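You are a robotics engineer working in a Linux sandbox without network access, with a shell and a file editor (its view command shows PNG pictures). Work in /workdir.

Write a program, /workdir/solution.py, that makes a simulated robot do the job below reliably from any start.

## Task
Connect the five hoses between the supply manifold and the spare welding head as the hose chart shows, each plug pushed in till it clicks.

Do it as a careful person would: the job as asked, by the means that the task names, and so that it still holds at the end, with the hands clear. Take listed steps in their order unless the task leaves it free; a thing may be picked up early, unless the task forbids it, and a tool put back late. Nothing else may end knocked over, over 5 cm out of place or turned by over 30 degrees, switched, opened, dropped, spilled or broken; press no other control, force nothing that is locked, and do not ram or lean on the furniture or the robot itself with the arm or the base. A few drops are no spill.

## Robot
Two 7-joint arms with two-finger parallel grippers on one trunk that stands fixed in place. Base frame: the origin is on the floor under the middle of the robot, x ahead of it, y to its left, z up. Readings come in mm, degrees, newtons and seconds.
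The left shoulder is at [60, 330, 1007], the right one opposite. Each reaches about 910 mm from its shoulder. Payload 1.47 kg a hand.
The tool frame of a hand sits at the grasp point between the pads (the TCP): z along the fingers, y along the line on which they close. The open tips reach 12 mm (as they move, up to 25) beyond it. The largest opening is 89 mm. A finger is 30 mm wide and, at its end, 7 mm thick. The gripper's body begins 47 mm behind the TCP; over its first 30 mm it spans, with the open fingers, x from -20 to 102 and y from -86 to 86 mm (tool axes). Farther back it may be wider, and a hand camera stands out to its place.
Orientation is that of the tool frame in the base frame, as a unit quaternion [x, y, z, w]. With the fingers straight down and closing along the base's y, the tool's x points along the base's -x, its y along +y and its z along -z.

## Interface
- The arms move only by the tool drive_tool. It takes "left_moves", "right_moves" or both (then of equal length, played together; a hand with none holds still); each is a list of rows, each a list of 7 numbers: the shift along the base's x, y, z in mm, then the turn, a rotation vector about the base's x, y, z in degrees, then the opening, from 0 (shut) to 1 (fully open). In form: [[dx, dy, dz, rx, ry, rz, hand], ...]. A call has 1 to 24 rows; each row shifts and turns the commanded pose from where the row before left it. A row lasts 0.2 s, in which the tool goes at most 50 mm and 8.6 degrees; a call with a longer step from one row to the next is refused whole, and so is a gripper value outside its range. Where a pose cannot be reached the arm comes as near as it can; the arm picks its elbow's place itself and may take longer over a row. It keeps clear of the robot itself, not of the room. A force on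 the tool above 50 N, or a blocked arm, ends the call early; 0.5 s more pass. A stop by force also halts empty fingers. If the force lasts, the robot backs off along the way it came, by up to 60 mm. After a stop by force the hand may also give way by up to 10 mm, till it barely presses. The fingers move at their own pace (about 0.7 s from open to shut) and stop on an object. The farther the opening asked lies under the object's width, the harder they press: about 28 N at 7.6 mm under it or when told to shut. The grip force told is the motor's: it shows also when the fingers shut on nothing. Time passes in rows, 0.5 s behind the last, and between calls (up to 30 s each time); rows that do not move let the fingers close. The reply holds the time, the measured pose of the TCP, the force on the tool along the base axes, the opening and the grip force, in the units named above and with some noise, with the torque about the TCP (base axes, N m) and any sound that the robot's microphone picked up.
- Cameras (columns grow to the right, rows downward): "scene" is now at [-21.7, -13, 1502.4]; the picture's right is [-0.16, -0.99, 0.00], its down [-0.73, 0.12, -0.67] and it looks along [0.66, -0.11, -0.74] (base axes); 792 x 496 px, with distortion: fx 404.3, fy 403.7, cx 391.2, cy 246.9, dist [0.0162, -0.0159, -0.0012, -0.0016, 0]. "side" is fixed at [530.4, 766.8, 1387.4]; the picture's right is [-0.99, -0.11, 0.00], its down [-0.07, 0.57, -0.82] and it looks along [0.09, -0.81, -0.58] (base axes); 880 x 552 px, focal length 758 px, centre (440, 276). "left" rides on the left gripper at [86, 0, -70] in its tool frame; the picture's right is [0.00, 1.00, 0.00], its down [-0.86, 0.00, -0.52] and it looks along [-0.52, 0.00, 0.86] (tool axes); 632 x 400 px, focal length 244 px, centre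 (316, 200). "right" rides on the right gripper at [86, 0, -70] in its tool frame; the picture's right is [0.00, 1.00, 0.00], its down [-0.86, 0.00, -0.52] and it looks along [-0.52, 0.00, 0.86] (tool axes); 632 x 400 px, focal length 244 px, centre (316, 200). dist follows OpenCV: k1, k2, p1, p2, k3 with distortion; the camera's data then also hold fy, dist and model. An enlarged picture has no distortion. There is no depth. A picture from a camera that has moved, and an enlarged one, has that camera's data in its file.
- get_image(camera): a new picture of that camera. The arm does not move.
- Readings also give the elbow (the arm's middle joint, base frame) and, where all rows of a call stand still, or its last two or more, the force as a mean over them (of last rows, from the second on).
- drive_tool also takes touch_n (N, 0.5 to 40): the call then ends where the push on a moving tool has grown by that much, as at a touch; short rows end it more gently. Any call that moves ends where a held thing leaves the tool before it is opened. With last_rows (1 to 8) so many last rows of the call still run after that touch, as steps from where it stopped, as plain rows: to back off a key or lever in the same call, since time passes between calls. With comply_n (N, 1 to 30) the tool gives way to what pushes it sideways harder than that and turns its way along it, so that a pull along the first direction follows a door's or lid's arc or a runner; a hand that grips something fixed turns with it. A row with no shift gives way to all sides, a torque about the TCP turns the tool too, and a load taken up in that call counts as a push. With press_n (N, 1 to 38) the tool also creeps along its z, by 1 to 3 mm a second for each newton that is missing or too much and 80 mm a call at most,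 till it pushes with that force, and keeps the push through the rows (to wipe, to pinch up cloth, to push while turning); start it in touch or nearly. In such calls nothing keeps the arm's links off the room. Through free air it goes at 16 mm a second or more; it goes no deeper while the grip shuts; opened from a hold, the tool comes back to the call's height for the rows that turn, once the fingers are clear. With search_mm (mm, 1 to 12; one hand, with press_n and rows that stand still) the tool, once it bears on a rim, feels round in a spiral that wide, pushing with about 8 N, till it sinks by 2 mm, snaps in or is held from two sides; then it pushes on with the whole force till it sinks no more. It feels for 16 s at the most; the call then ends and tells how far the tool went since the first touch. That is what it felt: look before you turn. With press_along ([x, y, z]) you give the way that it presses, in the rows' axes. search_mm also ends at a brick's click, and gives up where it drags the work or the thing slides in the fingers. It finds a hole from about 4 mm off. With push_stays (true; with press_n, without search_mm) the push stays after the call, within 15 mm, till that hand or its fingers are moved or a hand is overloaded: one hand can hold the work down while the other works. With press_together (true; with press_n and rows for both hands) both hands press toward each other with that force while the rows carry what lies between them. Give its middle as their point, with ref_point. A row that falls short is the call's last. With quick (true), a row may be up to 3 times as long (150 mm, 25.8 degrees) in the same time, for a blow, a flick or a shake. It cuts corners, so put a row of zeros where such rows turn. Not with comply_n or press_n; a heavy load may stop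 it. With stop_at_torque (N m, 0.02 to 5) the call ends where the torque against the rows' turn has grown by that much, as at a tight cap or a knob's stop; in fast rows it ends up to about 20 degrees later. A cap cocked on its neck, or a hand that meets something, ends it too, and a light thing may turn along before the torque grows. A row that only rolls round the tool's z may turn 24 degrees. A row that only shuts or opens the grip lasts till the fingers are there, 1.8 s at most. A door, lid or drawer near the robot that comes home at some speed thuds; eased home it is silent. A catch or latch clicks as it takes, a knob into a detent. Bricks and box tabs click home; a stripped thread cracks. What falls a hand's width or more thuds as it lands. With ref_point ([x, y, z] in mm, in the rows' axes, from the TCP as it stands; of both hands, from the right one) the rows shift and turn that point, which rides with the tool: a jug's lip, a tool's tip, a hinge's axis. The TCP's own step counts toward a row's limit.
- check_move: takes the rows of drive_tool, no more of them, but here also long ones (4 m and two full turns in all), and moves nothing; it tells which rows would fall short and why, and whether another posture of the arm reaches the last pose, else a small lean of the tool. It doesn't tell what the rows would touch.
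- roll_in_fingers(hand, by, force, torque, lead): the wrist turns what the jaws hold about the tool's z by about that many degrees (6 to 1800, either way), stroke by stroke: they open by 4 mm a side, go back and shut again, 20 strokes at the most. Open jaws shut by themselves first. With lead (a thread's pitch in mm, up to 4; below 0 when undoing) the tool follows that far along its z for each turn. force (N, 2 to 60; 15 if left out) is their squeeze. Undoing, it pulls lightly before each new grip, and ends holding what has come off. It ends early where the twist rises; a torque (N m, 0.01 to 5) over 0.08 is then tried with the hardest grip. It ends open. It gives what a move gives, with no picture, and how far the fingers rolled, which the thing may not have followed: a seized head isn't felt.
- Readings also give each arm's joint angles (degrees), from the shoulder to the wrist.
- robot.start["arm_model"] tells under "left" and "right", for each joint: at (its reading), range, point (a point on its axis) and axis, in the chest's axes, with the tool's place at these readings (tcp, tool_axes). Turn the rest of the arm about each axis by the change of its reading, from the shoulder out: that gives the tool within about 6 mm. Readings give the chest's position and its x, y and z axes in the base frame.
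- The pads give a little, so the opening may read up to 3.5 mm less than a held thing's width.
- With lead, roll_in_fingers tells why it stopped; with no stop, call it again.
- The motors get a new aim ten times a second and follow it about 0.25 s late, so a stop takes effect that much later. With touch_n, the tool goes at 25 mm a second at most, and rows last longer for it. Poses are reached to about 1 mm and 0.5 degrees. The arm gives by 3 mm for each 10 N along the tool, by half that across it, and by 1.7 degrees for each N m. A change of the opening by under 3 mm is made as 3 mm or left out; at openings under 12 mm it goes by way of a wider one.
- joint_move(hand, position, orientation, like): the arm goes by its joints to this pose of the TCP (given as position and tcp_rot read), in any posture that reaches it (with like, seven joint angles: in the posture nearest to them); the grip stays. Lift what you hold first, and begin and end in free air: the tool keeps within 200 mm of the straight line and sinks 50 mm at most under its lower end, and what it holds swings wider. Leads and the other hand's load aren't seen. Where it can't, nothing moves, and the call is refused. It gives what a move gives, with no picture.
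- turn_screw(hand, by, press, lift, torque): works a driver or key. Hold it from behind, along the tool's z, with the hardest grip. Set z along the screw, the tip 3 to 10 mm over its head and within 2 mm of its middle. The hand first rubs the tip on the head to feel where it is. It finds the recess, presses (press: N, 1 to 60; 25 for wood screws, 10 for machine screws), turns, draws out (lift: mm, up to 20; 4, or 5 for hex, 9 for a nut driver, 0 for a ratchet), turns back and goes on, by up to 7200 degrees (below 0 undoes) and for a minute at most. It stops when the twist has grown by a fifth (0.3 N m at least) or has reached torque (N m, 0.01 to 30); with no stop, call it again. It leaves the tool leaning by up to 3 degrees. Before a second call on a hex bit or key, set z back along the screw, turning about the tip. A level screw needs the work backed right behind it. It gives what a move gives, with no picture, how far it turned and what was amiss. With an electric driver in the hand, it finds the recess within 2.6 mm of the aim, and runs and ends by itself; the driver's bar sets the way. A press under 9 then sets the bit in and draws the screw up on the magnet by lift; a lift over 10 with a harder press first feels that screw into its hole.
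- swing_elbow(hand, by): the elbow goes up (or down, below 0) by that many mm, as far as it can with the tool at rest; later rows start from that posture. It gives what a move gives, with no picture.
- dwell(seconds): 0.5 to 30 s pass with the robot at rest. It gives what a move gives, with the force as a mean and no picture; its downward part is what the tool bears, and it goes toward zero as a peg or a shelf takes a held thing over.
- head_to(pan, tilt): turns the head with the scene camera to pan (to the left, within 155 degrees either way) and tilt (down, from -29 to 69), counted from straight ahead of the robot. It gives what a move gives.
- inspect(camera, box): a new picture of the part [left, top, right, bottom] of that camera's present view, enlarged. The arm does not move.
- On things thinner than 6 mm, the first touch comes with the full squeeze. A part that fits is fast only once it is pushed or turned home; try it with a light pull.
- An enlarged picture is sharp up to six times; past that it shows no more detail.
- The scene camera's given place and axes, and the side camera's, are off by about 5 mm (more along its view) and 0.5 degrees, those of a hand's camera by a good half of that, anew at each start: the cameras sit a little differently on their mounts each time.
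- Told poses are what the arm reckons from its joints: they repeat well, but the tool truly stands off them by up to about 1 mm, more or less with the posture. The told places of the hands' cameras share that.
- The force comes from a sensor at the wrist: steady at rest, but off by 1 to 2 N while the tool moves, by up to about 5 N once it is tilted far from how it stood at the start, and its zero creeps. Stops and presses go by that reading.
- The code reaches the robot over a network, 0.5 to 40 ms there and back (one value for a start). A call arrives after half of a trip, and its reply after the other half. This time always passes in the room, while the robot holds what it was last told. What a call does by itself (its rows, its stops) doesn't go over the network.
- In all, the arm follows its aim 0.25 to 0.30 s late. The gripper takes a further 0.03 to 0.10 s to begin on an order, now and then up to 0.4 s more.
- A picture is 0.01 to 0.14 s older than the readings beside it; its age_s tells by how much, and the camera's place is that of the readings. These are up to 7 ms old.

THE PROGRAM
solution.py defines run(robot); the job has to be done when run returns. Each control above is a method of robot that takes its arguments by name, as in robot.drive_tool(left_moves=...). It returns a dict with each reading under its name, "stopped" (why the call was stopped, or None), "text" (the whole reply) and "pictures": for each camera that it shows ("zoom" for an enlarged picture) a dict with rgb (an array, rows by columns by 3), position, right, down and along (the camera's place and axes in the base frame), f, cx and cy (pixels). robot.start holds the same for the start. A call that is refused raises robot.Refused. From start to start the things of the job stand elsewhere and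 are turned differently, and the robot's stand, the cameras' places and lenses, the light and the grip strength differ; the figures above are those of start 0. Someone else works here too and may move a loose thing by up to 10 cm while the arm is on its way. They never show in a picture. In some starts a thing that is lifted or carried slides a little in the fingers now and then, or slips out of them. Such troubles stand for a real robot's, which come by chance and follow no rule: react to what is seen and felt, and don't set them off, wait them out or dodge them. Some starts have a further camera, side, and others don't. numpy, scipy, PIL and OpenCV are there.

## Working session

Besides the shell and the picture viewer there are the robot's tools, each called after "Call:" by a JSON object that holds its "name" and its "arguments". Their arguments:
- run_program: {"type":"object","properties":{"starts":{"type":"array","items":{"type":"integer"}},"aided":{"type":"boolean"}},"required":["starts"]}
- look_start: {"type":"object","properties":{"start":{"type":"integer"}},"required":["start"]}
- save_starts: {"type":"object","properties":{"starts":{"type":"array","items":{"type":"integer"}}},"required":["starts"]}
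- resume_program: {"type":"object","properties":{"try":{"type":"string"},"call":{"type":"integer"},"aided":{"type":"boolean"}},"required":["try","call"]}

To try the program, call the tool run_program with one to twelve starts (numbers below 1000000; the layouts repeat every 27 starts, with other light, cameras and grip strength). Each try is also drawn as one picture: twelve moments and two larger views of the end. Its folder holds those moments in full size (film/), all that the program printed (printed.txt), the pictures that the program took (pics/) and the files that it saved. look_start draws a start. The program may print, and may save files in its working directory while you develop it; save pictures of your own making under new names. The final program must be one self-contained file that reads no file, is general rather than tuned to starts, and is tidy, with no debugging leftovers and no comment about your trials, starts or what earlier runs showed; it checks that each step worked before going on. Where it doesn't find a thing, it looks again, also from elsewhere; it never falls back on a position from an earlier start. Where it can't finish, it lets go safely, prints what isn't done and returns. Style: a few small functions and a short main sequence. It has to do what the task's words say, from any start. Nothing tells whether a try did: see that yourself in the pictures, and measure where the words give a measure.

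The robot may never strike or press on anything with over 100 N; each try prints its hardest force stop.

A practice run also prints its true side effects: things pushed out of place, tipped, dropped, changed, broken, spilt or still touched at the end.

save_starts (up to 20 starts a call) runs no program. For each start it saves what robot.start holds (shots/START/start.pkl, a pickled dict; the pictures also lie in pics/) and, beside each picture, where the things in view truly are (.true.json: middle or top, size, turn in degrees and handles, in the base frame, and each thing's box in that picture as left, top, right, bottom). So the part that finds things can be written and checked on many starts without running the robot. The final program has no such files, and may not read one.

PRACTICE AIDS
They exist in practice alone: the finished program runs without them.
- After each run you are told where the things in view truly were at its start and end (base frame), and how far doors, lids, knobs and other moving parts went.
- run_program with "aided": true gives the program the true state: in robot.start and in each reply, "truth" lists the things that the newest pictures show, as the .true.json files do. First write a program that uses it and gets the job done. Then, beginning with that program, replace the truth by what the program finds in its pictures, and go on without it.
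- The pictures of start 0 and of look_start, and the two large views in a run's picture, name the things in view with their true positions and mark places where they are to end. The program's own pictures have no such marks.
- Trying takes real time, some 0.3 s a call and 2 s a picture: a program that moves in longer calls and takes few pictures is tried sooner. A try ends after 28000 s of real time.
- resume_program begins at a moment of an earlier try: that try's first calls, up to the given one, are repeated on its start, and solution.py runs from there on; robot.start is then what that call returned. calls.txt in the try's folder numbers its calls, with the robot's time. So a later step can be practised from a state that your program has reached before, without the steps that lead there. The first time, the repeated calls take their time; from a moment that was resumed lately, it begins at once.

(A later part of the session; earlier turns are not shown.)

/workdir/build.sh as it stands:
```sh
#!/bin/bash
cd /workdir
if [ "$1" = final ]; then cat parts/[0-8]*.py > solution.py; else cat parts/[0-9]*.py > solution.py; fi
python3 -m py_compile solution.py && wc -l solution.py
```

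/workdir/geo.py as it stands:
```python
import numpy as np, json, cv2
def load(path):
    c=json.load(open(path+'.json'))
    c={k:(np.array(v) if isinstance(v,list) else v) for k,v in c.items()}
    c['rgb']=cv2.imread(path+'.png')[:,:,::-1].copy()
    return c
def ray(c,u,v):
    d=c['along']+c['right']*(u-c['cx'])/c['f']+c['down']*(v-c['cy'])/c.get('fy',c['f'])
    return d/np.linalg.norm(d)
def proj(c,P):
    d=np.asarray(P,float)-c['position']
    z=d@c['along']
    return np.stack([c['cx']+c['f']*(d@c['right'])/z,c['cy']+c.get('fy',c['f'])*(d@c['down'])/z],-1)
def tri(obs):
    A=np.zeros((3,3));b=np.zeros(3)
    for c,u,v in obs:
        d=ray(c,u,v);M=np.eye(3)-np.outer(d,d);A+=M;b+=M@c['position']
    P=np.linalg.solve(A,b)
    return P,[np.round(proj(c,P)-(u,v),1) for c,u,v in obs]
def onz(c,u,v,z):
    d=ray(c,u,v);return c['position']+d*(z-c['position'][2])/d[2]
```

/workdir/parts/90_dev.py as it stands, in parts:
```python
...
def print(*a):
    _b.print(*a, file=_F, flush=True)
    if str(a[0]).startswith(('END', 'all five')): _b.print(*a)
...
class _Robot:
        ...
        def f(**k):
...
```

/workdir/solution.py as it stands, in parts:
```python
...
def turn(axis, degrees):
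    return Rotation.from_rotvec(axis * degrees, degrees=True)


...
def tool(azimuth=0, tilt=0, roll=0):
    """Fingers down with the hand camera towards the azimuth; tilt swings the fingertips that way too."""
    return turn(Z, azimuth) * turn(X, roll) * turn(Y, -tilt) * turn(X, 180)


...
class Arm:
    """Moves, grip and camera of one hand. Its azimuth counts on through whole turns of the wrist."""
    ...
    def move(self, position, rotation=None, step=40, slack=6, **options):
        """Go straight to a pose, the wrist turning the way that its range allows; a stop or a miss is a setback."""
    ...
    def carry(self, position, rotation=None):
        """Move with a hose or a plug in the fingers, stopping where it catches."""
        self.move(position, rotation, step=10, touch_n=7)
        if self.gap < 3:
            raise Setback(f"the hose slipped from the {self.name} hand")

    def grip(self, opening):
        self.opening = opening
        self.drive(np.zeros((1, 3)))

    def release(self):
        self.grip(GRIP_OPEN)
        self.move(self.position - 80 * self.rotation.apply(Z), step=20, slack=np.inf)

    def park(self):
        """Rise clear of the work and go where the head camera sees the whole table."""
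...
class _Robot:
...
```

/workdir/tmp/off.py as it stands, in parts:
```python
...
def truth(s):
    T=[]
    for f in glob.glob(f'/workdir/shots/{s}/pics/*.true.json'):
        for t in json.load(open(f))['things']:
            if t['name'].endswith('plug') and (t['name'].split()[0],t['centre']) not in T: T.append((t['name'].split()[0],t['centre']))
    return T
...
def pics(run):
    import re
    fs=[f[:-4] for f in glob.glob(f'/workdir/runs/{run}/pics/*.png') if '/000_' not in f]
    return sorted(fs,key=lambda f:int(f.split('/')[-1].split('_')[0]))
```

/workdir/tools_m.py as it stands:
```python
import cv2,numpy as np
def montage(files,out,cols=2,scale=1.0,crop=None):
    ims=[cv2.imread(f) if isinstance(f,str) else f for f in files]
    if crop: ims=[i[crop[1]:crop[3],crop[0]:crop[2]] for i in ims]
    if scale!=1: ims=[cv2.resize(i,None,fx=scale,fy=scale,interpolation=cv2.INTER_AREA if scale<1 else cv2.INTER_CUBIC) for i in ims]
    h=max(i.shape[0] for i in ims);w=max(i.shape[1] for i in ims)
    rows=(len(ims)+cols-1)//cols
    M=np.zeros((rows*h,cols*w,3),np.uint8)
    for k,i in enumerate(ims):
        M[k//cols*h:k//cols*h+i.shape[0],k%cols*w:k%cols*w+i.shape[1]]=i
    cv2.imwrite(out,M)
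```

View /workdir/runs/019_start14/film.png

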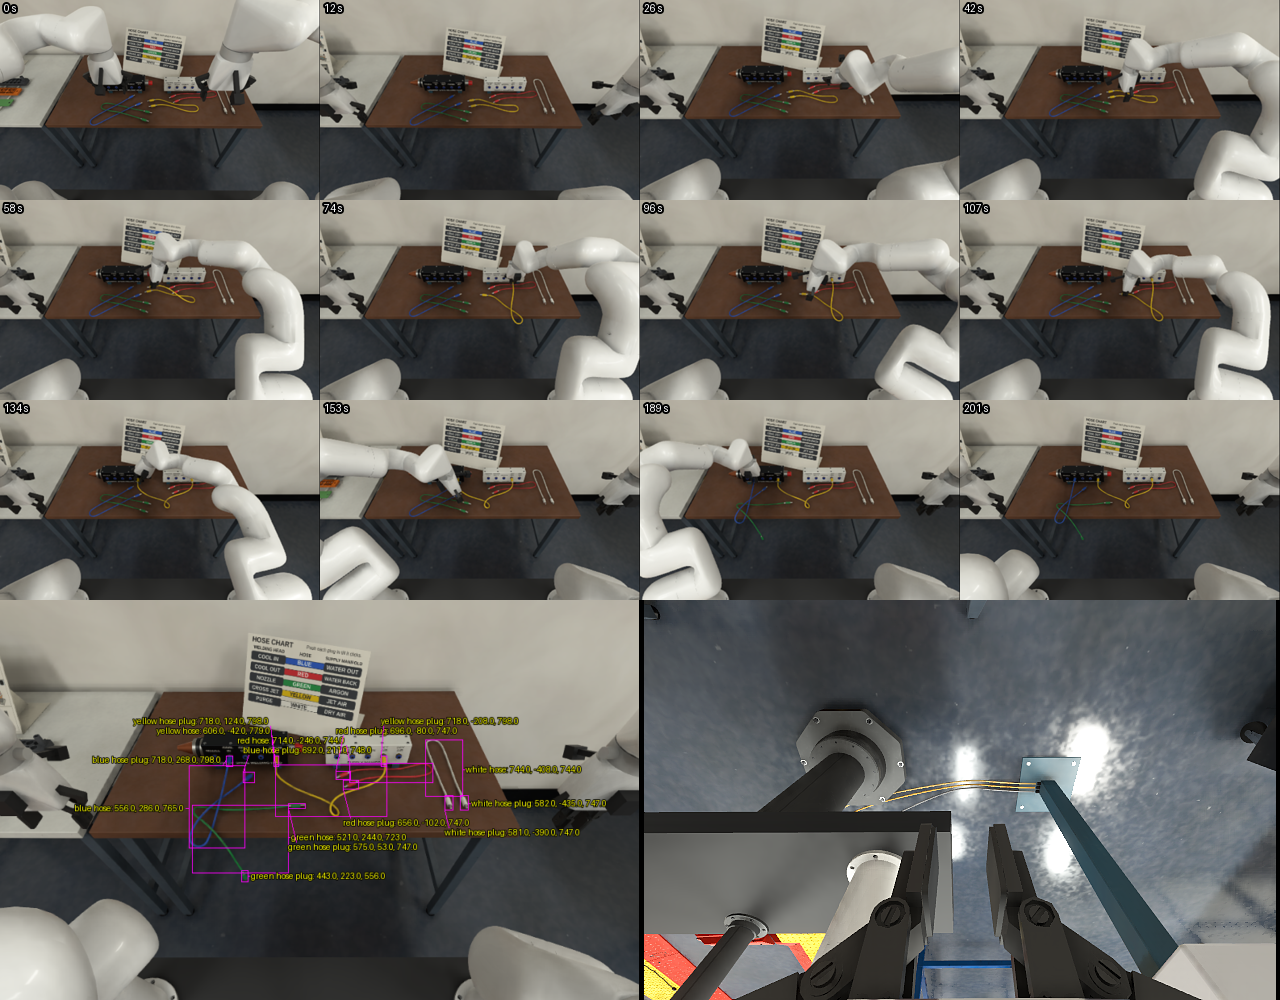

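View /workdir/runs/019_start8/film.png

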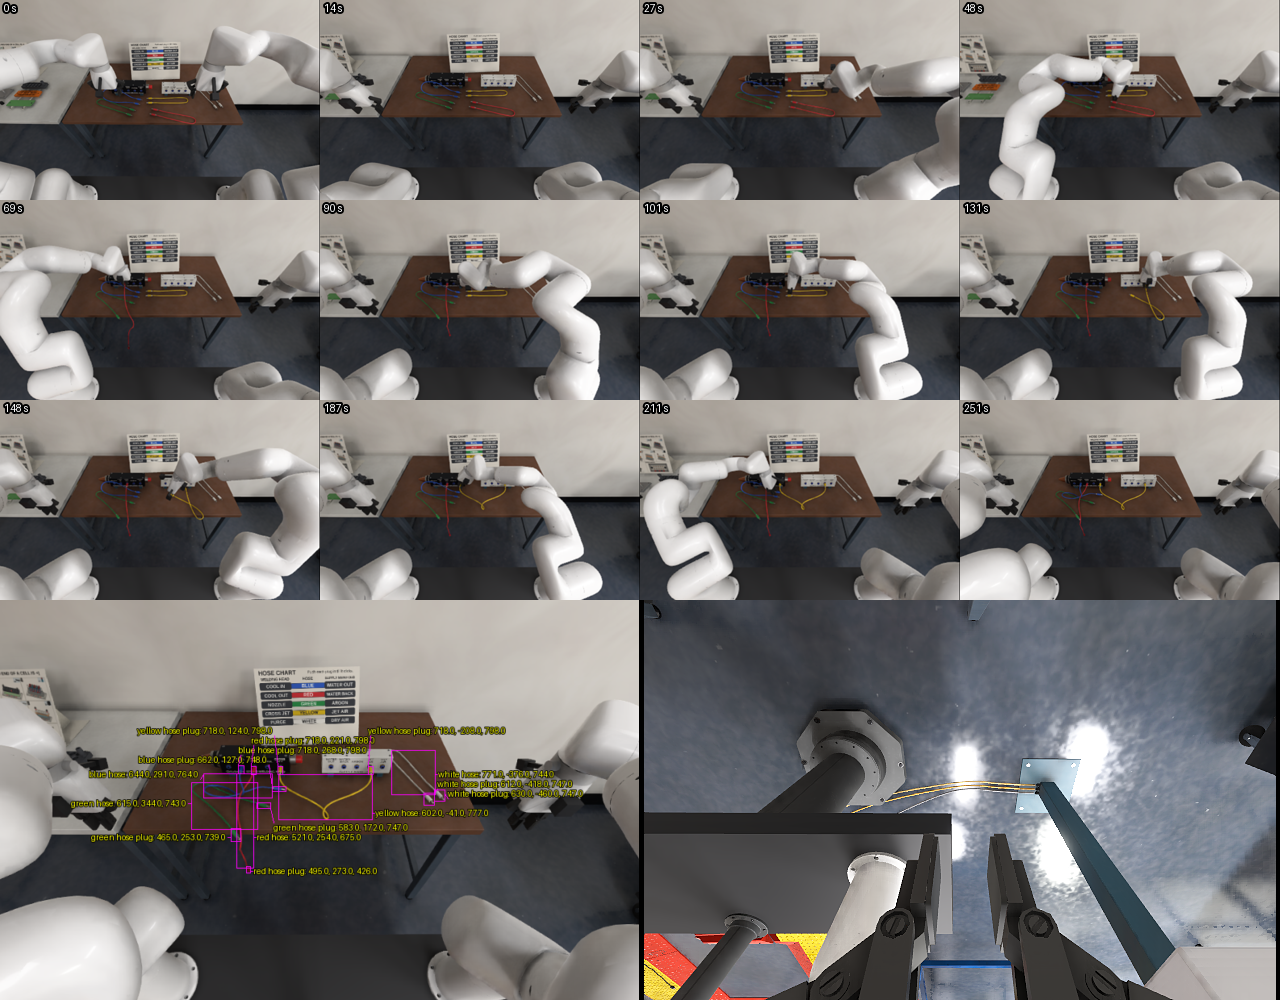

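```bash
cd /workdir && python3 - <<'E'
import pickle,glob,json
s=pickle.load(open(sorted(glob.glob('shots/*/start.pkl'))[0],'rb'))
for h in ('left','right'):
    print([j['range'] for j in s['arm_model'][h]['joints']] if 'joints' in s['arm_model'][h] else s['arm_model'][h])
print(sorted(int(f.split('/')[1]) for f in glob.glob('shots/*')))
E
cat > tmp/f.py <<'E'
import sys;sys.path.insert(0,'/workdir/tmp')
from off import *
for s in range(27):
    T=truth(s)
    print(s,' | '.join(c[0]+' '+' '.join('%d,%d'%(p[0],p[1]) for cc,p in sorted(T,key=lambda t:t[1][0]) if cc==c) for c in ('blue','green','red','yellow','white')))
E
python3 tmp/f.py; sed -n '/#52 t87/,/#68 t117/p' runs/019_start4/log.txt | cut -c1-230; which gcc cc; nproc
```

```text
{'at': [82.92, -36.64, -50.09, 126.56, -27.75, 80.2, -135.78], 'range': [[-175.0, 175.0], [-116.0, 118.0], [-175.0, 175.0], [-3.0, 181.0], [-175.0, 175.0], [-95.0, 178.0], [-175.0, 175.0]], 'point': [[60.0, 330.0, 0.0], [60.0, 330.0, 0.0], [38.4, 503.5, 235.1], [81.7, 481.7, 255.2], [357.1, 264.0, 264.4], [357.1, 264.0, 264.4], [411.6, 211.1, 167.4]], 'axis': [[0.0, 0.0, -1.0], [0.9924, 0.1233, 0.0], [0.0736, -0.5923, -0.8024], [0.5608, 0.6899, -0.4578], [-0.7062, 0.6872, 0.1704], [0.6975, 0.7166, 0.001], [-0.0006, -0.0008, 1.0]], 'slides': [False, False, False, False, False, False, False], 'tcp': [411.7, 211.2, 17.6], 'tool_axes': [[-1.0, 0.0001, -0.0006], [0.0001, 1.0, 0.0008], [0.0006, 0.0008, -1.0]]}
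{'at': [84.33, -18.39, -50.94, 116.68, -14.68, 75.62, -141.34], 'range': [[-175.0, 175.0], [-116.0, 118.0], [-175.0, 175.0], [-3.0, 181.0], [-175.0, 175.0], [-95.0, 178.0], [-175.0, 175.0]], 'point': [[60.0, -330.0, 0.0], [60.0, -330.0, 0.0], [50.9, -422.0, 278.0], [94.5, -394.8, 288.5], [380.7, -191.6, 276.0], [380.7, -191.6, 276.0], [440.1, -144.2, 179.0]], 'axis': [[0.0, 0.0, 1.0], [-0.9951, 0.0989, 0.0], [-0.0312, -0.314, 0.9489], [-0.5542, 0.7955, 0.245], [0.7572, 0.6041, -0.2484], [-0.6237, 0.7816, -0.0005], [0.0003, -0.0004, -1.0]], 'slides': [False, False, False, False, False, False, False], 'tcp': [440.1, -144.3, 29.2], 'tool_axes': [[-1.0, 0.0013, -0.0003], [0.0013, 1.0, -0.0004], [0.0003, -0.0004, -1.0]]}
[0, 1, 2, 3, 4, 5, 6, 7, 8, 9, 10, 11, 12, 13, 14, 15, 16, 17, 18, 19, 20, 21, 22, 23, 24, 25, 26]
0 b 731,43 771,22 | g 641,-11 686,-1 | r 634,-102 673,-79 | y 525,23 570,29 | w 617,-380 625,-425
1 b 646,122 690,135 | g 529,172 575,179 | r 576,41 622,46 | y 556,-67 594,-40 | w 604,-469 624,-428
2 b 742,11 788,16 | g 649,100 688,74 | r 595,25 641,18 | y 655,-93 692,-93 | w 585,-395 608,-442
3 b 759,28 803,14 | g 551,141 597,146 | r 641,-57 679,-31 | y 631,55 677,54 | w 576,-414 602,-452
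4 b 693,58 735,35 | g 568,48 609,26 | r 629,-72 672,-55 | y 539,-13 581,-32 | w 575,-404 585,-448
5 b 645,132 688,116 | g 523,78 568,88 | r 647,-81 687,-58 | y 543,-64 589,-59 | w 573,-421 598,-382
6 b 673,90 716,74 | g 515,103 560,113 | r 552,36 597,28 | y 525,-76 571,-80 | w 649,-428 671,-468
7 b 607,106 671,125 | g 503,184 597,177 | r 568,41 610,22 | y 667,-33 703,-4 | w 534,-423 546,-379
8 b 640,147 685,135 | g 540,190 583,172 | r 545,35 589,23 | y 651,62 697,63 | w 612,-418 630,-460
9 b 666,52 706,29 | g 543,195 589,196 | r 565,11 611,10 | y 537,-65 577,-67 | w 611,-436 623,-392
10 b 651,92 697,87 | g 536,48 581,54 | r 623,-45 669,-52 | y 514,-50 560,-57 | w 668,-426 695,-463
11 b 618,48 661,67 | g 652,226 697,219 | r 626,-41 665,-17 | y 515,63 560,73 | w 588,-434 600,-478
12 b 663,55 705,36 | g 514,231 558,246 | r 517,21 563,16 | y 592,-120 638,-122 | w 620,-389 625,-435
13 b 649,135 695,131 | g 540,44 586,38 | r 671,25 716,16 | y 582,-32 627,-42 | w 560,-389 564,-434
14 b 635,122 698,172 | g 513,76 572,62 | r 656,-102 696,-80 | y 619,42 663,53 | w 581,-390 582,-435
15 b 647,28 694,32 | g 541,251 556,243 | r 532,33 576,45 | y 537,-50 582,-39 | w 601,-364 629,-401
16 b 713,5 758,13 | g 645,124 686,104 | r 543,21 589,13 | y 540,-78 585,-67 | w 588,-421 616,-457
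17 b 680,202 694,191 | g 556,186 583,173 | r 653,-84 693,-60 | y 538,-85 581,-66 | w 535,-390 544,-436
18 b 691,14 727,43 | g 516,136 561,151 | r 580,19 621,38 | y 527,-95 573,-98 | w 668,-432 695,-469
19 b 618,171 663,179 | g 526,48 572,55 | r 637,54 683,58 | y 653,-32 691,-7 | w 558,-383 575,-426
20 b 637,160 663,170 | g 501,119 535,122 | r 620,6 663,-8 | y 527,-99 569,-95 | w 533,-425 544,-380
21 b 666,40 710,49 | g 534,152 547,142 | r 643,-92 689,-92 | y 561,-24 600,-47 | w 646,-415 672,-452
22 b 667,105 709,86 | g 543,211 589,207 | r 646,38 688,18 | y 498,-43 543,-33 | w 592,-394 611,-436
23 b 644,36 690,43 | g 601,81 639,106 | r 641,-74 679,-48 | y 547,-116 591,-102 | w 576,-425 586,-470
24 b 638,35 684,37 | g 523,94 568,99 | r 641,-21 650,-51 | y 517,-4 561,7 | w 617,-471 621,-425
25 b 687,18 733,20 | g 533,101 578,109 | r 650,-61 663,-73 | y 521,-57 535,-63 | w 541,-423 560,-382
26 b 663,73 704,94 | g 552,203 595,189 | r 659,-70 683,-81 | y 565,98 604,72 | w 626,-421 646,-463
  #52 t87 best_spot -> Spot(10.0 yellow left->DRAG [488. 106.] az8 tilt0 None) 
      .53 t91 l n11 d[ 180.5 -373.1 -113.5] -> [519.7, 106.1, 885.7] F[-1.3, 0.2, -0.9] gap88.4 q[-67, -24, 99, 139, 25, 14, 15] ['stops so far: 1, the hardest at 50 N']
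      .54 get_image left p17 [('y', [501.0, 131.0, 419.0], 4)]
  #54 t91 confirm_spot -> Spot(9.2 yellow left->DRAG [518. 110.] az8 tilt0 Plug([474. 104. 747.] yaw-172.5 pitch0.0 0.77)) 
  #54 t91 open_place -> [[614. 186. 740.], az8] 
      .55 t93 l n6 d[ -1.7   3.9 -15.7] -> [518.5, 110.1, 870.6] F[-0.3, 0.1, -0.1] gap25.2 q[-97, -28, 116, 116, 30, 55, 12] ['stops so far: 1, the hardest at 50 N']
      .56 t96 l n4 d[ -0.5  -0.1 -60.6] T7 -> [518.3, 110.1, 810.1] F[0.1, -0.2, -0.2] gap25.2 q[-102, -34, 123, 117, 38, 50, 7] ['stops so far: 1, the hardest at 50 N']
      .57 t101 l n24 d[ -0.3  -0.1 -49.5] T4 -> [518.2, 110.0, 765.2] F[0.0, 0.0, 0.2] gap25.2 q[-106, -39, 130, 117, 43, 45, 4] ['stops so far: 1, the hardest at 50 N', 'stopped in row 20 (left hand): TOUCH; the commanded pose no
      .58 t101 l n1 d[0. 0. 0.] -> [518.2, 110.0, 765.2] F[0.0, 0.0, 0.2] gap25.2 q[-106, -39, 130, 117, 43, 45, 4] ['stops so far: 1, the hardest at 50 N']
      .59 t103 l n1 d[0. 0. 0.] -> [518.2, 110.0, 765.1] F[-0.7, 0.1, -0.2] gap5.2 q[-107, -39, 130, 117, 43, 46, 4] ['stops so far: 1, the hardest at 50 N']
      .60 t104 l n3 d[ 0.  0. 25.] T7 -> [517.5, 109.9, 789.8] F[-1.6, 0.0, -0.6] gap5.2 q[-104, -36, 126, 117, 40, 48, 5] ['stops so far: 1, the hardest at 50 N']
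      .61 t110 l n13 d[96.5 76.1  0.2] T7 -> [614.0, 187.2, 789.3] F[-1.9, 0.3, -0.4] gap5.2 q[-124, -46, 130, 101, 42, 55, -4] ['stops so far: 1, the hardest at 50 N']
      .62 t111 l n2 d[  0.   -1.2 -14.3] T7 -> [614.2, 186.1, 775.7] F[-1.5, 0.5, -0.3] gap5.2 q[-125, -47, 131, 100, 43, 53, -4] ['stops so far: 1, the hardest at 50 N']
      .63 t112 l n1 d[0. 0. 0.] -> [614.0, 186.1, 775.6] F[-1.4, 0.7, -0.2] gap25.2 q[-124, -47, 131, 101, 43, 53, -4] ['stops so far: 1, the hardest at 50 N']
      .64 t114 l n5 d[ 0.  -0.5 80. ] -> [614.1, 181.6, 852.4] F[3.4, -3.9, -7.7] gap26.0 q[-120, -41, 124, 98, 38, 62, -1] ['stops so far: 1, the hardest at 50 N']
      .65 t114 l n2 d[ 0.   0.  47.6] -> [614.7, 185.1, 903.0] F[-0.2, -0.5, -2.2] gap25.2 q[-119, -37, 122, 96, 33, 67, 1] ['stops so far: 1, the hardest at 50 N']
  #66 t117 SOUND ['heard: thud', 'stops so far: 1, the hardest at 50 N']
      .66 t117 l n11 d[-274.7  294.9   97. ] -> [338.3, 480.3, 1000.4] F[0.0, 0.2, 0.4] gap25.2 q[-63, -36, 28, 140, 17, 74, -45] ['heard: thud', 'stops so far: 1, the hardest at 50 N']
      .67 inspect scene p18 [('y', [502.0, 206.0, 423.0], 3), ('y', [717.0, 124.0, 798.0], 90)]
      .68 inspect scene p19 [('y', [517.0, 212.0, 425.0], 5), ('y', [717.0, 124.0, 798.0], 90)]
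  #68 t117 best_spot -> Spot(3.8 red right->right [633. -81.] az112 tilt12 Plug([632. -78. 747.] yaw112.5 pitch0.0 1.05)) 
2which: no gcc in (/usr/local/sbin:/usr/local/bin:/usr/sbin:/usr/bin:/sbin:/bin)
which: no cc in (/usr/local/sbin:/usr/local/bin:/usr/sbin:/usr/bin:/sbin:/bin)
```

```bash
cd /workdir && for s in 2 3 7 8 14; do grep -B1 -A3 'P30' runs/019_start$s/log.txt | grep -v '#' | cut -c1-120 | sed 's/ q\[.*//' ; done
```

```text
      .44 t74 r n14 d[14.  0.  0.] T9 -> [694.2, -112.8, 819.1] F[2.6, 0.1, -1.6] gap14.1
      .45 t77 r n12 d[0. 0. 0.] P30 -> [706.9, -112.4, 819.4] F[-32.9, -6.0, 2.4] gap14.1
      .46 t78 r n1 d[0. 0. 0.] -> [706.9, -107.0, 819.4] F[-30.0, -1.0, 0.5] gap25.3
      .47 t79 r n4 d[-12.4   0.3  79. ] -> [707.1, -108.7, 819.9] F[0.5, 0.3, -0.4] gap24.9
--
      .70 t129 l n14 d[14. -0.  0.] T9 -> [696.8, 219.7, 818.9] F[-8.4, -0.2, -0.5] gap14.1
      .71 t132 l n12 d[0. 0. 0.] P30 -> [703.7, 219.5, 819.0] F[-31.3, 2.8, 1.2] gap14.1
      .72 t134 l n1 d[0. 0. 0.] -> [703.7, 219.5, 819.1] F[-0.1, -0.1, 0.1] gap24.9
      .73 t135 l n5 d[-13.7  -0.5  78.8] -> [704.5, 220.3, 903.8] F[-0.3, -0.2, -0.3] gap24.9
--
      .110 t209 r n14 d[14.  0.  0.] T9 -> [695.7, -208.7, 819.2] F[-1.4, 0.0, -0.4] gap13.7
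      .111 t212 r n12 d[0. 0. 0.] P30 -> [702.7, -208.7, 819.6] F[-31.4, -0.5, 1.8] gap13.7
      .112 t214 r n1 d[0. 0. 0.] -> [702.7, -208.7, 819.6] F[-0.3, 0.1, 0.0] gap24.9
      .113 t215 r n4 d[-13.7  -0.5  78.8] -> [701.4, -209.2, 904.9] F[-0.7, 0.1, -0.1] gap24.9
      .46 t79 r n2 d[0. 0. 0.] P12 -> [700.4, -112.4, 819.5] F[-1.7, 0.6, -0.1] gap14.0
      .47 t82 r n12 d[0. 0. 0.] P30 -> [707.7, -111.8, 820.0] F[-33.6, -5.9, 4.9] gap14.0
      .48 t83 r n1 d[0. 0. 0.] -> [707.9, -107.1, 819.8] F[-30.4, -0.3, 3.0] gap25.2
      .49 t84 r n4 d[-9.   0.1 79.5] -> [713.1, -112.4, 904.1] F[0.0, 0.3, -0.5] gap24.7
--
      .88 t169 r n2 d[0. 0. 0.] P12 -> [699.7, -207.9, 820.6] F[-1.9, 0.7, -0.3] gap14.0
      .89 t172 r n12 d[0. 0. 0.] P30 -> [707.9, -207.8, 820.1] F[-31.1, -3.4, 2.7] gap14.0
      .90 t173 r n1 d[0. 0. 0.] -> [708.3, -203.6, 820.1] F[-28.1, 1.3, 0.7] gap24.7
      .91 t174 r n5 d[-7.7  0.6 79.6] -> [714.7, -207.5, 907.2] F[-0.4, 0.6, 0.2] gap24.7
--
      .112 t216 l n14 d[14.  0.  0.] T9 -> [695.7, 123.7, 819.4] F[2.6, -1.2, -0.9] gap14.0
      .113 t219 l n12 d[0. 0. 0.] P30 -> [706.9, 123.6, 819.6] F[-31.6, 6.5, 1.9] gap14.0
      .114 t220 l n1 d[0. 0. 0.] -> [707.2, 118.2, 819.5] F[-27.2, -0.8, -0.3] gap24.7
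      .115 t221 l n5 d[-12.3  -0.3  79.1] -> [709.1, 124.0, 906.4] F[-0.3, 0.2, -0.1] gap24.7
      .44 t72 l n14 d[14. -0.  0.] T9 -> [694.9, 219.8, 819.0] F[-0.1, -0.1, -0.5] gap14.1
      .45 t75 l n12 d[0. 0. 0.] P30 -> [703.0, 219.7, 818.7] F[-32.0, 2.0, 1.8] gap14.1
      .46 t76 l n1 d[0. 0. 0.] -> [713.3, 218.4, 824.8] F[-8.4, -1.1, 0.2] gap24.3
      .47 t77 l n4 d[-15.1   0.2  78.6] -> [701.3, 220.6, 904.9] F[0.2, 0.5, 0.6] gap24.7
--
      .94 t175 r n14 d[14.  -0.1  0. ] T9 -> [694.7, -111.4, 819.0] F[3.3, 1.4, -1.8] gap14.1
      .95 t178 r n12 d[0. 0. 0.] P30 -> [703.9, -111.6, 819.1] F[-32.2, -4.5, 3.4] gap14.1
      .96 t179 r n1 d[0. 0. 0.] -> [713.8, -112.2, 823.2] F[-11.2, -1.3, 0.5] gap24.3
      .97 t181 r n5 d[-14.8   0.3  78.6] -> [703.8, -111.2, 904.2] F[0.3, -0.3, -0.3] gap24.7
      .44 t76 l n14 d[14. -0.  0.] T9 -> [694.9, 219.8, 818.3] F[3.3, 1.0, -1.6] gap14.1
      .45 t79 l n12 d[0. 0. 0.] P30 -> [706.5, 219.8, 819.2] F[-31.4, 5.5, 1.3] gap14.1
      .46 t80 l n1 d[0. 0. 0.] -> [706.3, 214.7, 819.0] F[-29.4, 0.6, 0.7] gap25.0
      .47 t82 l n4 d[-13.6  -0.5  78.8] -> [707.5, 218.2, 906.8] F[0.0, 0.4, 0.1] gap24.3
--
      .69 t131 r n14 d[14. -0.  0.] T9 -> [697.5, -209.1, 819.2] F[-1.0, -0.6, -0.7] gap14.1
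      .70 t134 r n12 d[0. 0. 0.] P30 -> [707.1, -208.9, 819.6] F[-30.9, -4.0, 2.9] gap14.1
      .71 t135 r n1 d[0. 0. 0.] -> [707.5, -206.5, 816.9] F[-28.0, -2.5, -2.2] gap25.3
      .72 t137 r n5 d[-12.8   0.1  79. ] -> [708.8, -208.6, 906.7] F[0.0, -0.2, -0.1] gap25.0
--
      .93 t184 r n14 d[14. -0.  0.] T9 -> [696.3, 112.9, 815.9] F[2.9, 2.3, -1.2] gap14.1
      .94 t187 r n12 d[0. 0. 0.] P30 -> [704.5, 113.3, 816.5] F[-32.6, -13.0, 3.7] gap14.1
      .95 t188 r n1 d[0. 0. 0.] -> [706.7, 117.4, 819.2] F[-23.4, -4.0, 2.6] gap25.3
      .96 t189 r n5 d[-15.  -39.3  68.1] -> [713.6, 105.1, 831.0] F[0.1, 0.1, -0.1] gap25.0
--
      .120 t241 l n2 d[0. 0. 0.] P12 -> [695.4, 266.8, 820.2] F[-1.4, -0.8, -0.1] gap14.1
      .121 t244 l n12 d[0. 0. 0.] P30 -> [704.4, 266.6, 819.4] F[-31.3, 2.3, 1.0] gap14.1
      .122 t246 l n1 d[0. 0. 0.] -> [704.4, 266.7, 819.5] F[-0.7, 0.2, -0.1] gap25.0
      .123 t248 l n5 d[-12.8  -5.3  78.8] -> [704.8, 261.9, 905.4] F[0.0, 0.3, 0.1] gap25.0
      .44 t77 r n14 d[14.  0.  0.] T9 -> [695.8, -207.6, 818.9] F[0.0, -0.2, -1.9] gap14.0
      .45 t80 r n12 d[0. 0. 0.] P30 -> [705.9, -207.9, 819.2] F[-33.0, -4.2, 1.4] gap14.0
      .46 t81 r n1 d[0. 0. 0.] -> [713.6, -204.7, 823.7] F[-14.4, 0.6, -0.9] gap24.8
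      .47 t83 r n5 d[-15.5   0.5  78.5] -> [704.6, -206.7, 905.7] F[0.3, 0.0, 0.0] gap24.8
--
      .70 t130 r n2 d[0. 0. 0.] P12 -> [697.2, 112.5, 817.6] F[-1.6, 0.2, 0.1] gap14.0
      .71 t133 r n12 d[0. 0. 0.] P30 -> [706.5, 114.2, 816.3] F[-32.2, -14.1, 0.9] gap14.0
      .72 t134 r n1 d[0. 0. 0.] -> [707.2, 118.7, 819.1] F[-24.3, -4.1, 1.2] gap25.6
      .73 t136 r n5 d[ -8.5 -38.7  69.5] -> [713.3, 74.2, 893.5] F[0.2, 0.5, 0.3] gap24.8
--
      .95 t186 l n14 d[14. -0.  0.] T9 -> [696.2, 268.3, 817.4] F[-0.9, 0.1, -0.7] gap14.0
      .96 t189 l n12 d[0. 0. 0.] P30 -> [704.8, 268.4, 817.8] F[-31.0, 2.9, 2.5] gap14.0
      .97 t190 l n1 d[0. 0. 0.] -> [704.8, 268.4, 817.9] F[-0.3, 0.2, 0.1] gap24.8
      .98 t192 l n4 d[-17.6   0.   78. ] -> [700.1, 268.9, 901.6] F[0.0, 0.3, 0.1] gap24.8
```

```bash
cd /workdir && cat > tmp/exp1.py <<'E'

def run(robot):
    robot = _Robot(robot)
    robot.start = dict(robot.start); robot.start['pictures'] = {'left': robot.get_image(camera='left')['pictures']['left']}
    arm = Arm(robot, 'left'); arm.azimuth = 8; arm.opening = 0
    def snap():
        robot.get_image(camera='scene'); robot.get_image(camera='left')
    level = turn(X, -105) * tool(0)
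    arm.carry(np.array([560, 124, 860]))
    snap()
    arm.carry(np.array([620, 124, 930]), level)
    snap()
    arm.grip(14)
    arm.move(arm.position + 12 * arm.rotation.apply(Z), step=5)
    snap()
    for z in (1000, 1070, 1140):
        arm.move(np.array([620, 112, z]), step=10, touch_n=8)
        snap()
    arm.grip(0)
    snap()
    arm.carry(np.array([620, -50, 950]), tool(0, 12))
    snap()
    arm.carry(np.array([600, -150, 800]), tool(0, 12))
    snap()
    arm.release()
    arm.park()
    snap()
E
./build.sh && cat tmp/exp1.py >> solution.py
```

```text
827 solution.py
```

Call:
{"name": "resume_program", "arguments": {"try": "019_start4", "call": 59, "aided": true}}

```text
start 4: the program crashed; ended at 117 s after 12 calls; force stops 1, the hardest at 50 N; side effects: yellow hose is still touched; picture: runs/020_start4/film.png
truly, at the start (base frame, mm): blue hose middle [659.0, 76.0, 763.0]; blue hose plug middle [735.0, 35.0, 747.0], turned -27.0 degrees; blue hose plug middle [693.0, 58.0, 750.0], turned -38.0 degrees; red hose middle [695.0, -221.0, 744.0]; red hose plug middle [629.0, -72.0, 747.0], turned -172.0 degrees; red hose plug middle [672.0, -55.0, 747.0], turned 175.0 degrees; green hose middle [665.0, 181.0, 744.0]; green hose plug middle [609.0, 26.0, 747.0], turned 154.0 degrees; green hose plug middle [568.0, 48.0, 747.0], turned -28.0 degrees; yellow hose middle [494.0, -171.0, 739.0]; yellow hose plug middle [539.0, -13.0, 747.0], turned -27.0 degrees; yellow hose plug middle [581.0, -32.0, 747.0], turned -25.0 degrees; white hose middle [739.0, -390.0, 744.0]; white hose plug middle [585.0, -448.0, 747.0], turned 136.0 degrees; white hose plug middle [575.0, -404.0, 747.0], turned -109.0 degrees
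truly, at the end (base frame, mm): blue hose middle [659.0, 76.0, 763.0]; blue hose plug middle [735.0, 35.0, 747.0], turned -27.0 degrees; blue hose plug middle [693.0, 58.0, 750.0], turned -38.0 degrees; red hose middle [695.0, -221.0, 744.0]; red hose plug middle [629.0, -72.0, 747.0], turned -172.0 degrees; red hose plug middle [672.0, -55.0, 747.0], turned 175.0 degrees; green hose middle [665.0, 181.0, 744.0]; green hose plug middle [609.0, 26.0, 747.0], turned 154.0 degrees; green hose plug middle [568.0, 48.0, 747.0], turned -28.0 degrees; yellow hose middle [567.0, 111.0, 868.0]; yellow hose plug middle [462.0, 124.0, 671.0], turned -86.0 degrees; yellow hose plug middle [717.0, 124.0, 800.0], turned -102.0 degrees; white hose middle [739.0, -390.0, 744.0]; white hose plug middle [585.0, -448.0, 747.0], turned 136.0 degrees; white hose plug middle [575.0, -404.0, 747.0], turned -109.0 degrees; hose chart middle [934.0, -61.0, 873.0], turned -87.0 degrees
Traceback (most recent call last):
  File "solution.py", line 844, in run
    arm.move(np.array([620, 112, z]), step=10, touch_n=8)
    ~~~~~~~~^^^^^^^^^^^^^^^^^^^^^^^^^^^^^^^^^^^^^^^^^^^^^
  File "solution.py", line 395, in move
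    raise Setback(f"the {self.name} hand did not arrive ({reply['stopped'] or 'out of reach'})")
<run_path>.Setback: the left hand did not arrive (stopped in row 4 (left hand): the force on the tool changed by as much as was asked; the commanded pose now lies on the row's line, as far along as the tool got)
```

```bash
cd /workdir && cut -c1-200 runs/020_start4/log.txt; cat > tmp/f.py <<'E'
import sys;sys.path.insert(0,'/workdir/tmp')
from off import *
fs=pics('020_start4');print(fs)
ims=[cv2.resize(cv2.imread(f+'.png'),(632,400)) for f in fs[1:]]
cv2.imwrite('tmp/a.png',np.vstack([np.hstack(ims[i:i+2]) for i in range(0,len(ims)-1,2)]))
E
rm -f tmp/a.png; python3 tmp/f.py
```

```text
      .1 get_image left p0 [('y', [501.0, 131.0, 419.0], 4)]
      .2 t108 l n11 d[41.7 13.8 94.9] T7 -> [560.5, 124.6, 859.7] F[-1.1, 0.1, -0.4] gap5.2 q[-108, -35, 121, 107, 35, 59, 6] ['stops so far: 1, the hardest at 50 N']
      .3 get_image scene p1 [('y', [486.0, 136.0, 506.0], 1)]
      .4 get_image left p2 [('y', [486.0, 136.0, 506.0], 1)]
      .5 t113 l n23 d[59.5 -0.6 70.3] T7 -> [620.2, 124.3, 931.0] F[0.3, -1.2, -3.4] gap5.2 q[-156, -57, 142, 97, 120, 127, -47] ['stops so far: 1, the hardest at 50 N']
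      .6 get_image scene p3 [('y', [458.0, 128.0, 631.0], 10), ('y', [718.0, 124.0, 799.0], 88)]
      .7 get_image left p4 [('y', [458.0, 128.0, 631.0], 10), ('y', [718.0, 124.0, 799.0], 88)]
      .8 t114 l n1 d[0. 0. 0.] -> [620.0, 124.3, 931.8] F[0.3, -0.9, -2.2] gap14.0 q[-156, -57, 142, 97, 120, 127, -47] ['stops so far: 1, the hardest at 50 N']
      .9 t115 l n3 d[ -0.  -11.6   3.1] -> [619.7, 112.4, 933.6] F[0.3, -1.0, -2.9] gap14.4 q[-155, -56, 142, 98, 120, 126, -47] ['stops so far: 1, the hardest at 50 N']
      .10 get_image scene p5 [('y', [460.0, 130.0, 644.0], 12), ('y', [718.0, 124.0, 799.0], 88)]
      .11 get_image left p6 [('y', [460.0, 130.0, 644.0], 12), ('y', [718.0, 124.0, 799.0], 88)]
      .12 t117 l n7 d[ 0.3 -0.4 66.4] T8 -> [620.0, 113.9, 954.2] F[1.4, -0.1, -6.5] gap15.2 q[-154, -53, 140, 99, 120, 126, -45] ['stops so far: 1, the hardest at 50 N', 'stopped in row 4 (left hand)
['/workdir/runs/020_start4/pics/077_left', '/workdir/runs/020_start4/pics/080_scene', '/workdir/runs/020_start4/pics/081_left', '/workdir/runs/020_start4/pics/083_scene', '/workdir/runs/020_start4/pics/084_left', '/workdir/runs/020_start4/pics/087_scene', '/workdir/runs/020_start4/pics/088_left']
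```

View /workdir/tmp/a.png

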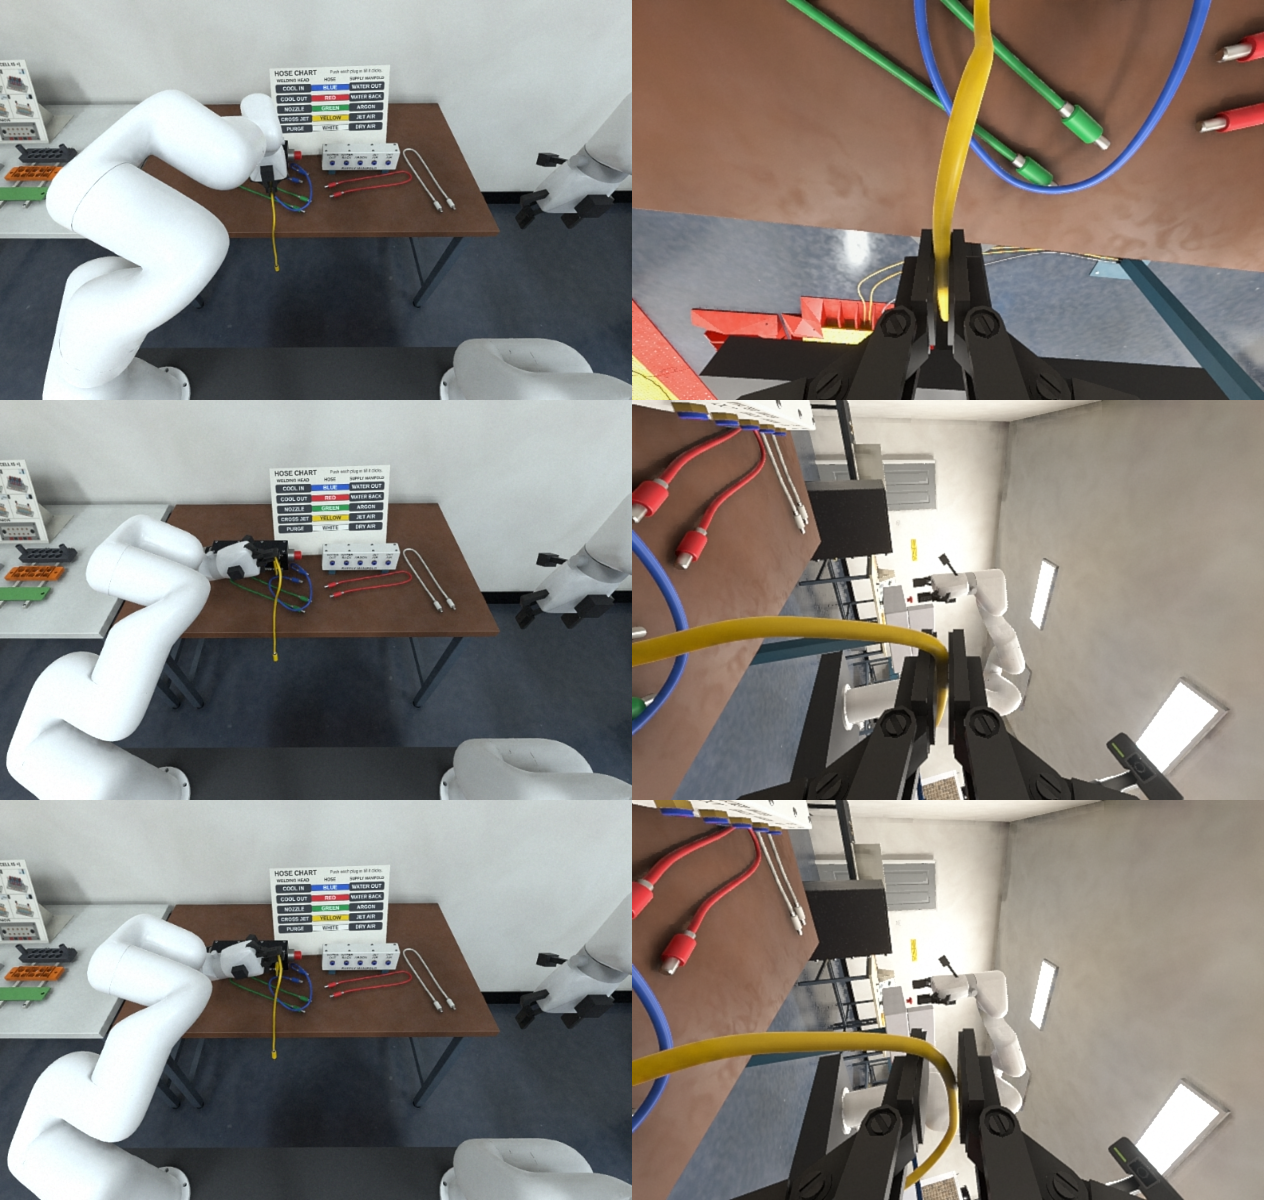

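```bash
cd /workdir && cat > tmp/exp1.py <<'E'

def run(robot):
    robot = _Robot(robot)
    robot.start = dict(robot.start); robot.start['pictures'] = {'left': robot.get_image(camera='left')['pictures']['left']}
    arm = Arm(robot, 'left'); arm.azimuth = 8; arm.opening = 0
    def snap():
        robot.get_image(camera='scene'); robot.get_image(camera='left')
    level = turn(X, -100) * turn(Y, -20) * tool(0)
    level = turn(Y, 20) * turn(X, -100) * tool(0)
    arm.carry(np.array([550, 124, 850]))
    arm.carry(np.array([560, 124, 900]), level)
    arm.grip(35)
    arm.move(arm.position + 12 * arm.rotation.apply(Z), step=5)
    snap()
    for x, z in ((480, 930), (400, 960), (320, 990), (260, 1010)):
        try: arm.move(np.array([x, 112, z]), step=10, touch_n=7)
        except Setback as e: print(e)
        snap()
    arm.grip(0)
    snap()
    arm.carry(np.array([560, -50, 1000]), tool(0, 12))
    snap()
    arm.carry(np.array([600, -150, 800]), tool(0, 12))
    snap()
    arm.release()
    arm.park()
    snap()
E
./build.sh && cat tmp/exp1.py >> solution.py
```

```text
827 solution.py
```

Call:
{"name": "resume_program", "arguments": {"try": "019_start4", "call": 59, "aided": true}}

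```text
start 4: the program crashed; ended at 146 s after 24 calls; force stops 0; side effects: yellow hose is still touched; picture: runs/021_start4/film.png
truly, at the start (base frame, mm): blue hose middle [659.0, 76.0, 763.0]; blue hose plug middle [735.0, 35.0, 747.0], turned -27.0 degrees; blue hose plug middle [693.0, 58.0, 750.0], turned -38.0 degrees; red hose middle [695.0, -221.0, 744.0]; red hose plug middle [629.0, -72.0, 747.0], turned -172.0 degrees; red hose plug middle [672.0, -55.0, 747.0], turned 175.0 degrees; green hose middle [665.0, 181.0, 744.0]; green hose plug middle [609.0, 26.0, 747.0], turned 154.0 degrees; green hose plug middle [568.0, 48.0, 747.0], turned -28.0 degrees; yellow hose middle [494.0, -171.0, 739.0]; yellow hose plug middle [539.0, -13.0, 747.0], turned -27.0 degrees; yellow hose plug middle [581.0, -32.0, 747.0], turned -25.0 degrees; white hose middle [739.0, -390.0, 744.0]; white hose plug middle [585.0, -448.0, 747.0], turned 136.0 degrees; white hose plug middle [575.0, -404.0, 747.0], turned -109.0 degrees
truly, at the end (base frame, mm): blue hose middle [659.0, 76.0, 763.0]; blue hose plug middle [735.0, 35.0, 747.0], turned -27.0 degrees; blue hose plug middle [693.0, 58.0, 750.0], turned -38.0 degrees; red hose middle [695.0, -221.0, 744.0]; red hose plug middle [629.0, -72.0, 747.0], turned -172.0 degrees; red hose plug middle [672.0, -55.0, 747.0], turned 175.0 degrees; green hose middle [665.0, 181.0, 744.0]; green hose plug middle [609.0, 26.0, 747.0], turned 154.0 degrees; green hose plug middle [568.0, 48.0, 747.0], turned -28.0 degrees; yellow hose middle [624.0, -15.0, 909.0]; yellow hose plug middle [464.0, -36.0, 1045.0], turned -95.0 degrees; yellow hose plug middle [717.0, 124.0, 798.0], turned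 -93.0 degrees; white hose middle [739.0, -390.0, 744.0]; white hose plug middle [585.0, -448.0, 747.0], turned 136.0 degrees; white hose plug middle [575.0, -404.0, 747.0], turned -109.0 degrees; hose chart middle [934.0, -61.0, 873.0], turned -87.0 degrees
Traceback (most recent call last):
  File "solution.py", line 848, in run
    arm.carry(np.array([560, -50, 1000]), tool(0, 12))
    ~~~~~~~~~^^^^^^^^^^^^^^^^^^^^^^^^^^^^^^^^^^^^^^^^^
  File "solution.py", line 401, in carry
    raise Setback(f"the hose slipped from the {self.name} hand")
<run_path>.Setback: the hose slipped from the left hand
```

```bash
cd /workdir && cut -c1-200 runs/021_start4/log.txt; cat > tmp/f.py <<'E'
import sys;sys.path.insert(0,'/workdir/tmp')
from off import *
fs=pics('021_start4')
ims=[cv2.resize(cv2.imread(f+'.png'),(474,300)) for f in fs[1:]]
cv2.imwrite('tmp/a.png',np.vstack([np.hstack(ims[i:i+4]) for i in range(0,len(ims)-3,4)]))
E
rm -f tmp/a.png; python3 tmp/f.py
```

```text
      .1 get_image left p0 [('y', [501.0, 131.0, 419.0], 4)]
      .2 t107 l n10 d[31.7 13.8 84.9] T7 -> [550.2, 124.6, 850.7] F[-1.5, 0.1, 0.1] gap5.2 q[-106, -34, 121, 110, 36, 57, 6] ['stops so far: 1, the hardest at 50 N']
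      .3 t112 l n22 d[ 9.8 -0.6 49.3] T7 -> [559.0, 123.8, 898.9] F[0.1, -1.1, -1.5] gap5.2 q[-153, -48, 142, 114, 110, 121, -39] ['stops so far: 1, the hardest at 50 N']
      .4 t113 l n1 d[0. 0. 0.] -> [558.5, 124.1, 898.6] F[0.0, -1.0, -1.7] gap35.2 q[-153, -48, 142, 114, 110, 121, -39] ['stops so far: 1, the hardest at 50 N']
      .5 t114 l n3 d[  0.7 -11.8   1.9] -> [559.4, 112.8, 900.4] F[0.2, -0.9, -1.7] gap35.2 q[-152, -48, 142, 115, 111, 120, -39] ['stops so far: 1, the hardest at 50 N']
      .6 get_image scene p1 [('y', [484.0, 119.0, 585.0], 0)]
      .7 get_image left p2 [('y', [484.0, 119.0, 585.0], 0)]
      .8 t118 l n9 d[-79.4  -0.8  29.6] T7 -> [480.7, 112.0, 929.4] F[1.8, -0.9, -2.6] gap35.2 q[-144, -34, 137, 132, 104, 119, -45] ['stops so far: 1, the hardest at 50 N']
      .9 get_image scene p3 [('y', [456.0, 135.0, 617.0], 2)]
      .10 get_image left p4 [('y', [456.0, 135.0, 617.0], 1)]
      .11 t120 l n9 d[-80.7   0.   30.6] T7 -> [451.8, 112.2, 940.9] F[2.9, -0.9, -2.7] gap35.2 q[-141, -29, 134, 138, 102, 118, -47] ['stops so far: 1, the hardest at 50 N', 'stopped in row 5 (left h
the left hand did not arrive (stopped in row 5 (left hand): the force on the tool changed by as much as was asked; the commanded pose now lies on the row's line, as far along as the tool got)
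      .12 get_image scene p5 [('y', [408.0, 141.0, 652.0], 2), ('y', [718.0, 124.0, 799.0], 86)]
      .13 get_image left p6 [('y', [412.0, 141.0, 652.0], 3), ('y', [718.0, 124.0, 799.0], 86)]
      .14 t122 l n15 d[-131.8   -0.2   49.1] T7 -> [444.3, 111.6, 943.4] F[1.2, -0.9, -2.1] gap35.2 q[-140, -28, 133, 140, 101, 118, -47] ['stops so far: 1, the hardest at 50 N', 'stopped in row 2 (le
the left hand did not arrive (stopped in row 2 (left hand): the force on the tool changed by as much as was asked; the commanded pose now lies on the row's line, as far along as the tool got)
      .15 get_image scene p7 [('y', [394.0, 156.0, 662.0], 2), ('y', [717.0, 124.0, 799.0], 88)]
      .16 get_image left p8 [('y', [393.0, 156.0, 663.0], 2), ('y', [717.0, 124.0, 799.0], 88)]
      .17 t130 l n20 d[-184.3    0.4   66.6] T7 -> [279.2, 111.6, 1002.7] F[0.8, -0.9, -1.7] gap35.2 q[-167, 22, 156, 174, 84, 93, -42] ["left hand out of reach, approached as far as the arm can: row 
the left hand did not arrive (out of reach)
      .18 get_image scene p9 [('y', [184.0, 155.0, 990.0], 86), ('y', [717.0, 124.0, 799.0], 88)]
      .19 get_image left p10 [('y', [184.0, 156.0, 991.0], 87), ('y', [717.0, 124.0, 799.0], 88)]
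      .20 t132 l n1 d[0. 0. 0.] -> [279.3, 111.6, 1002.7] F[0.7, -1.1, -1.6] gap0.0 q[-167, 22, 156, 174, 84, 93, -42] ['stops so far: 1, the hardest at 50 N']
      .21 get_image scene p11 [('y', [188.0, 160.0, 997.0], 83), ('y', [717.0, 124.0, 799.0], 88)]
      .22 get_image left p12 [('y', [188.0, 160.0, 997.0], 83), ('y', [717.0, 124.0, 799.0], 88)]
      .23 t142 l n24 d[ 204.1 -117.5   -2. ] T7 -> [482.8, -5.8, 1000.7] F[-0.3, 0.3, -0.2] gap0.0 q[-124, 1, 157, 120, 27, 44, 22] ['stops so far: 1, the hardest at 50 N']
      .24 t146 l n9 d[ 76.6 -44.1  -0.7] T7 -> [559.5, -50.4, 999.7] F[-0.8, -0.1, -0.5] gap0.0 q[-114, -26, 147, 84, 8, 64, 34] ['stops so far: 1, the hardest at 50 N']
```

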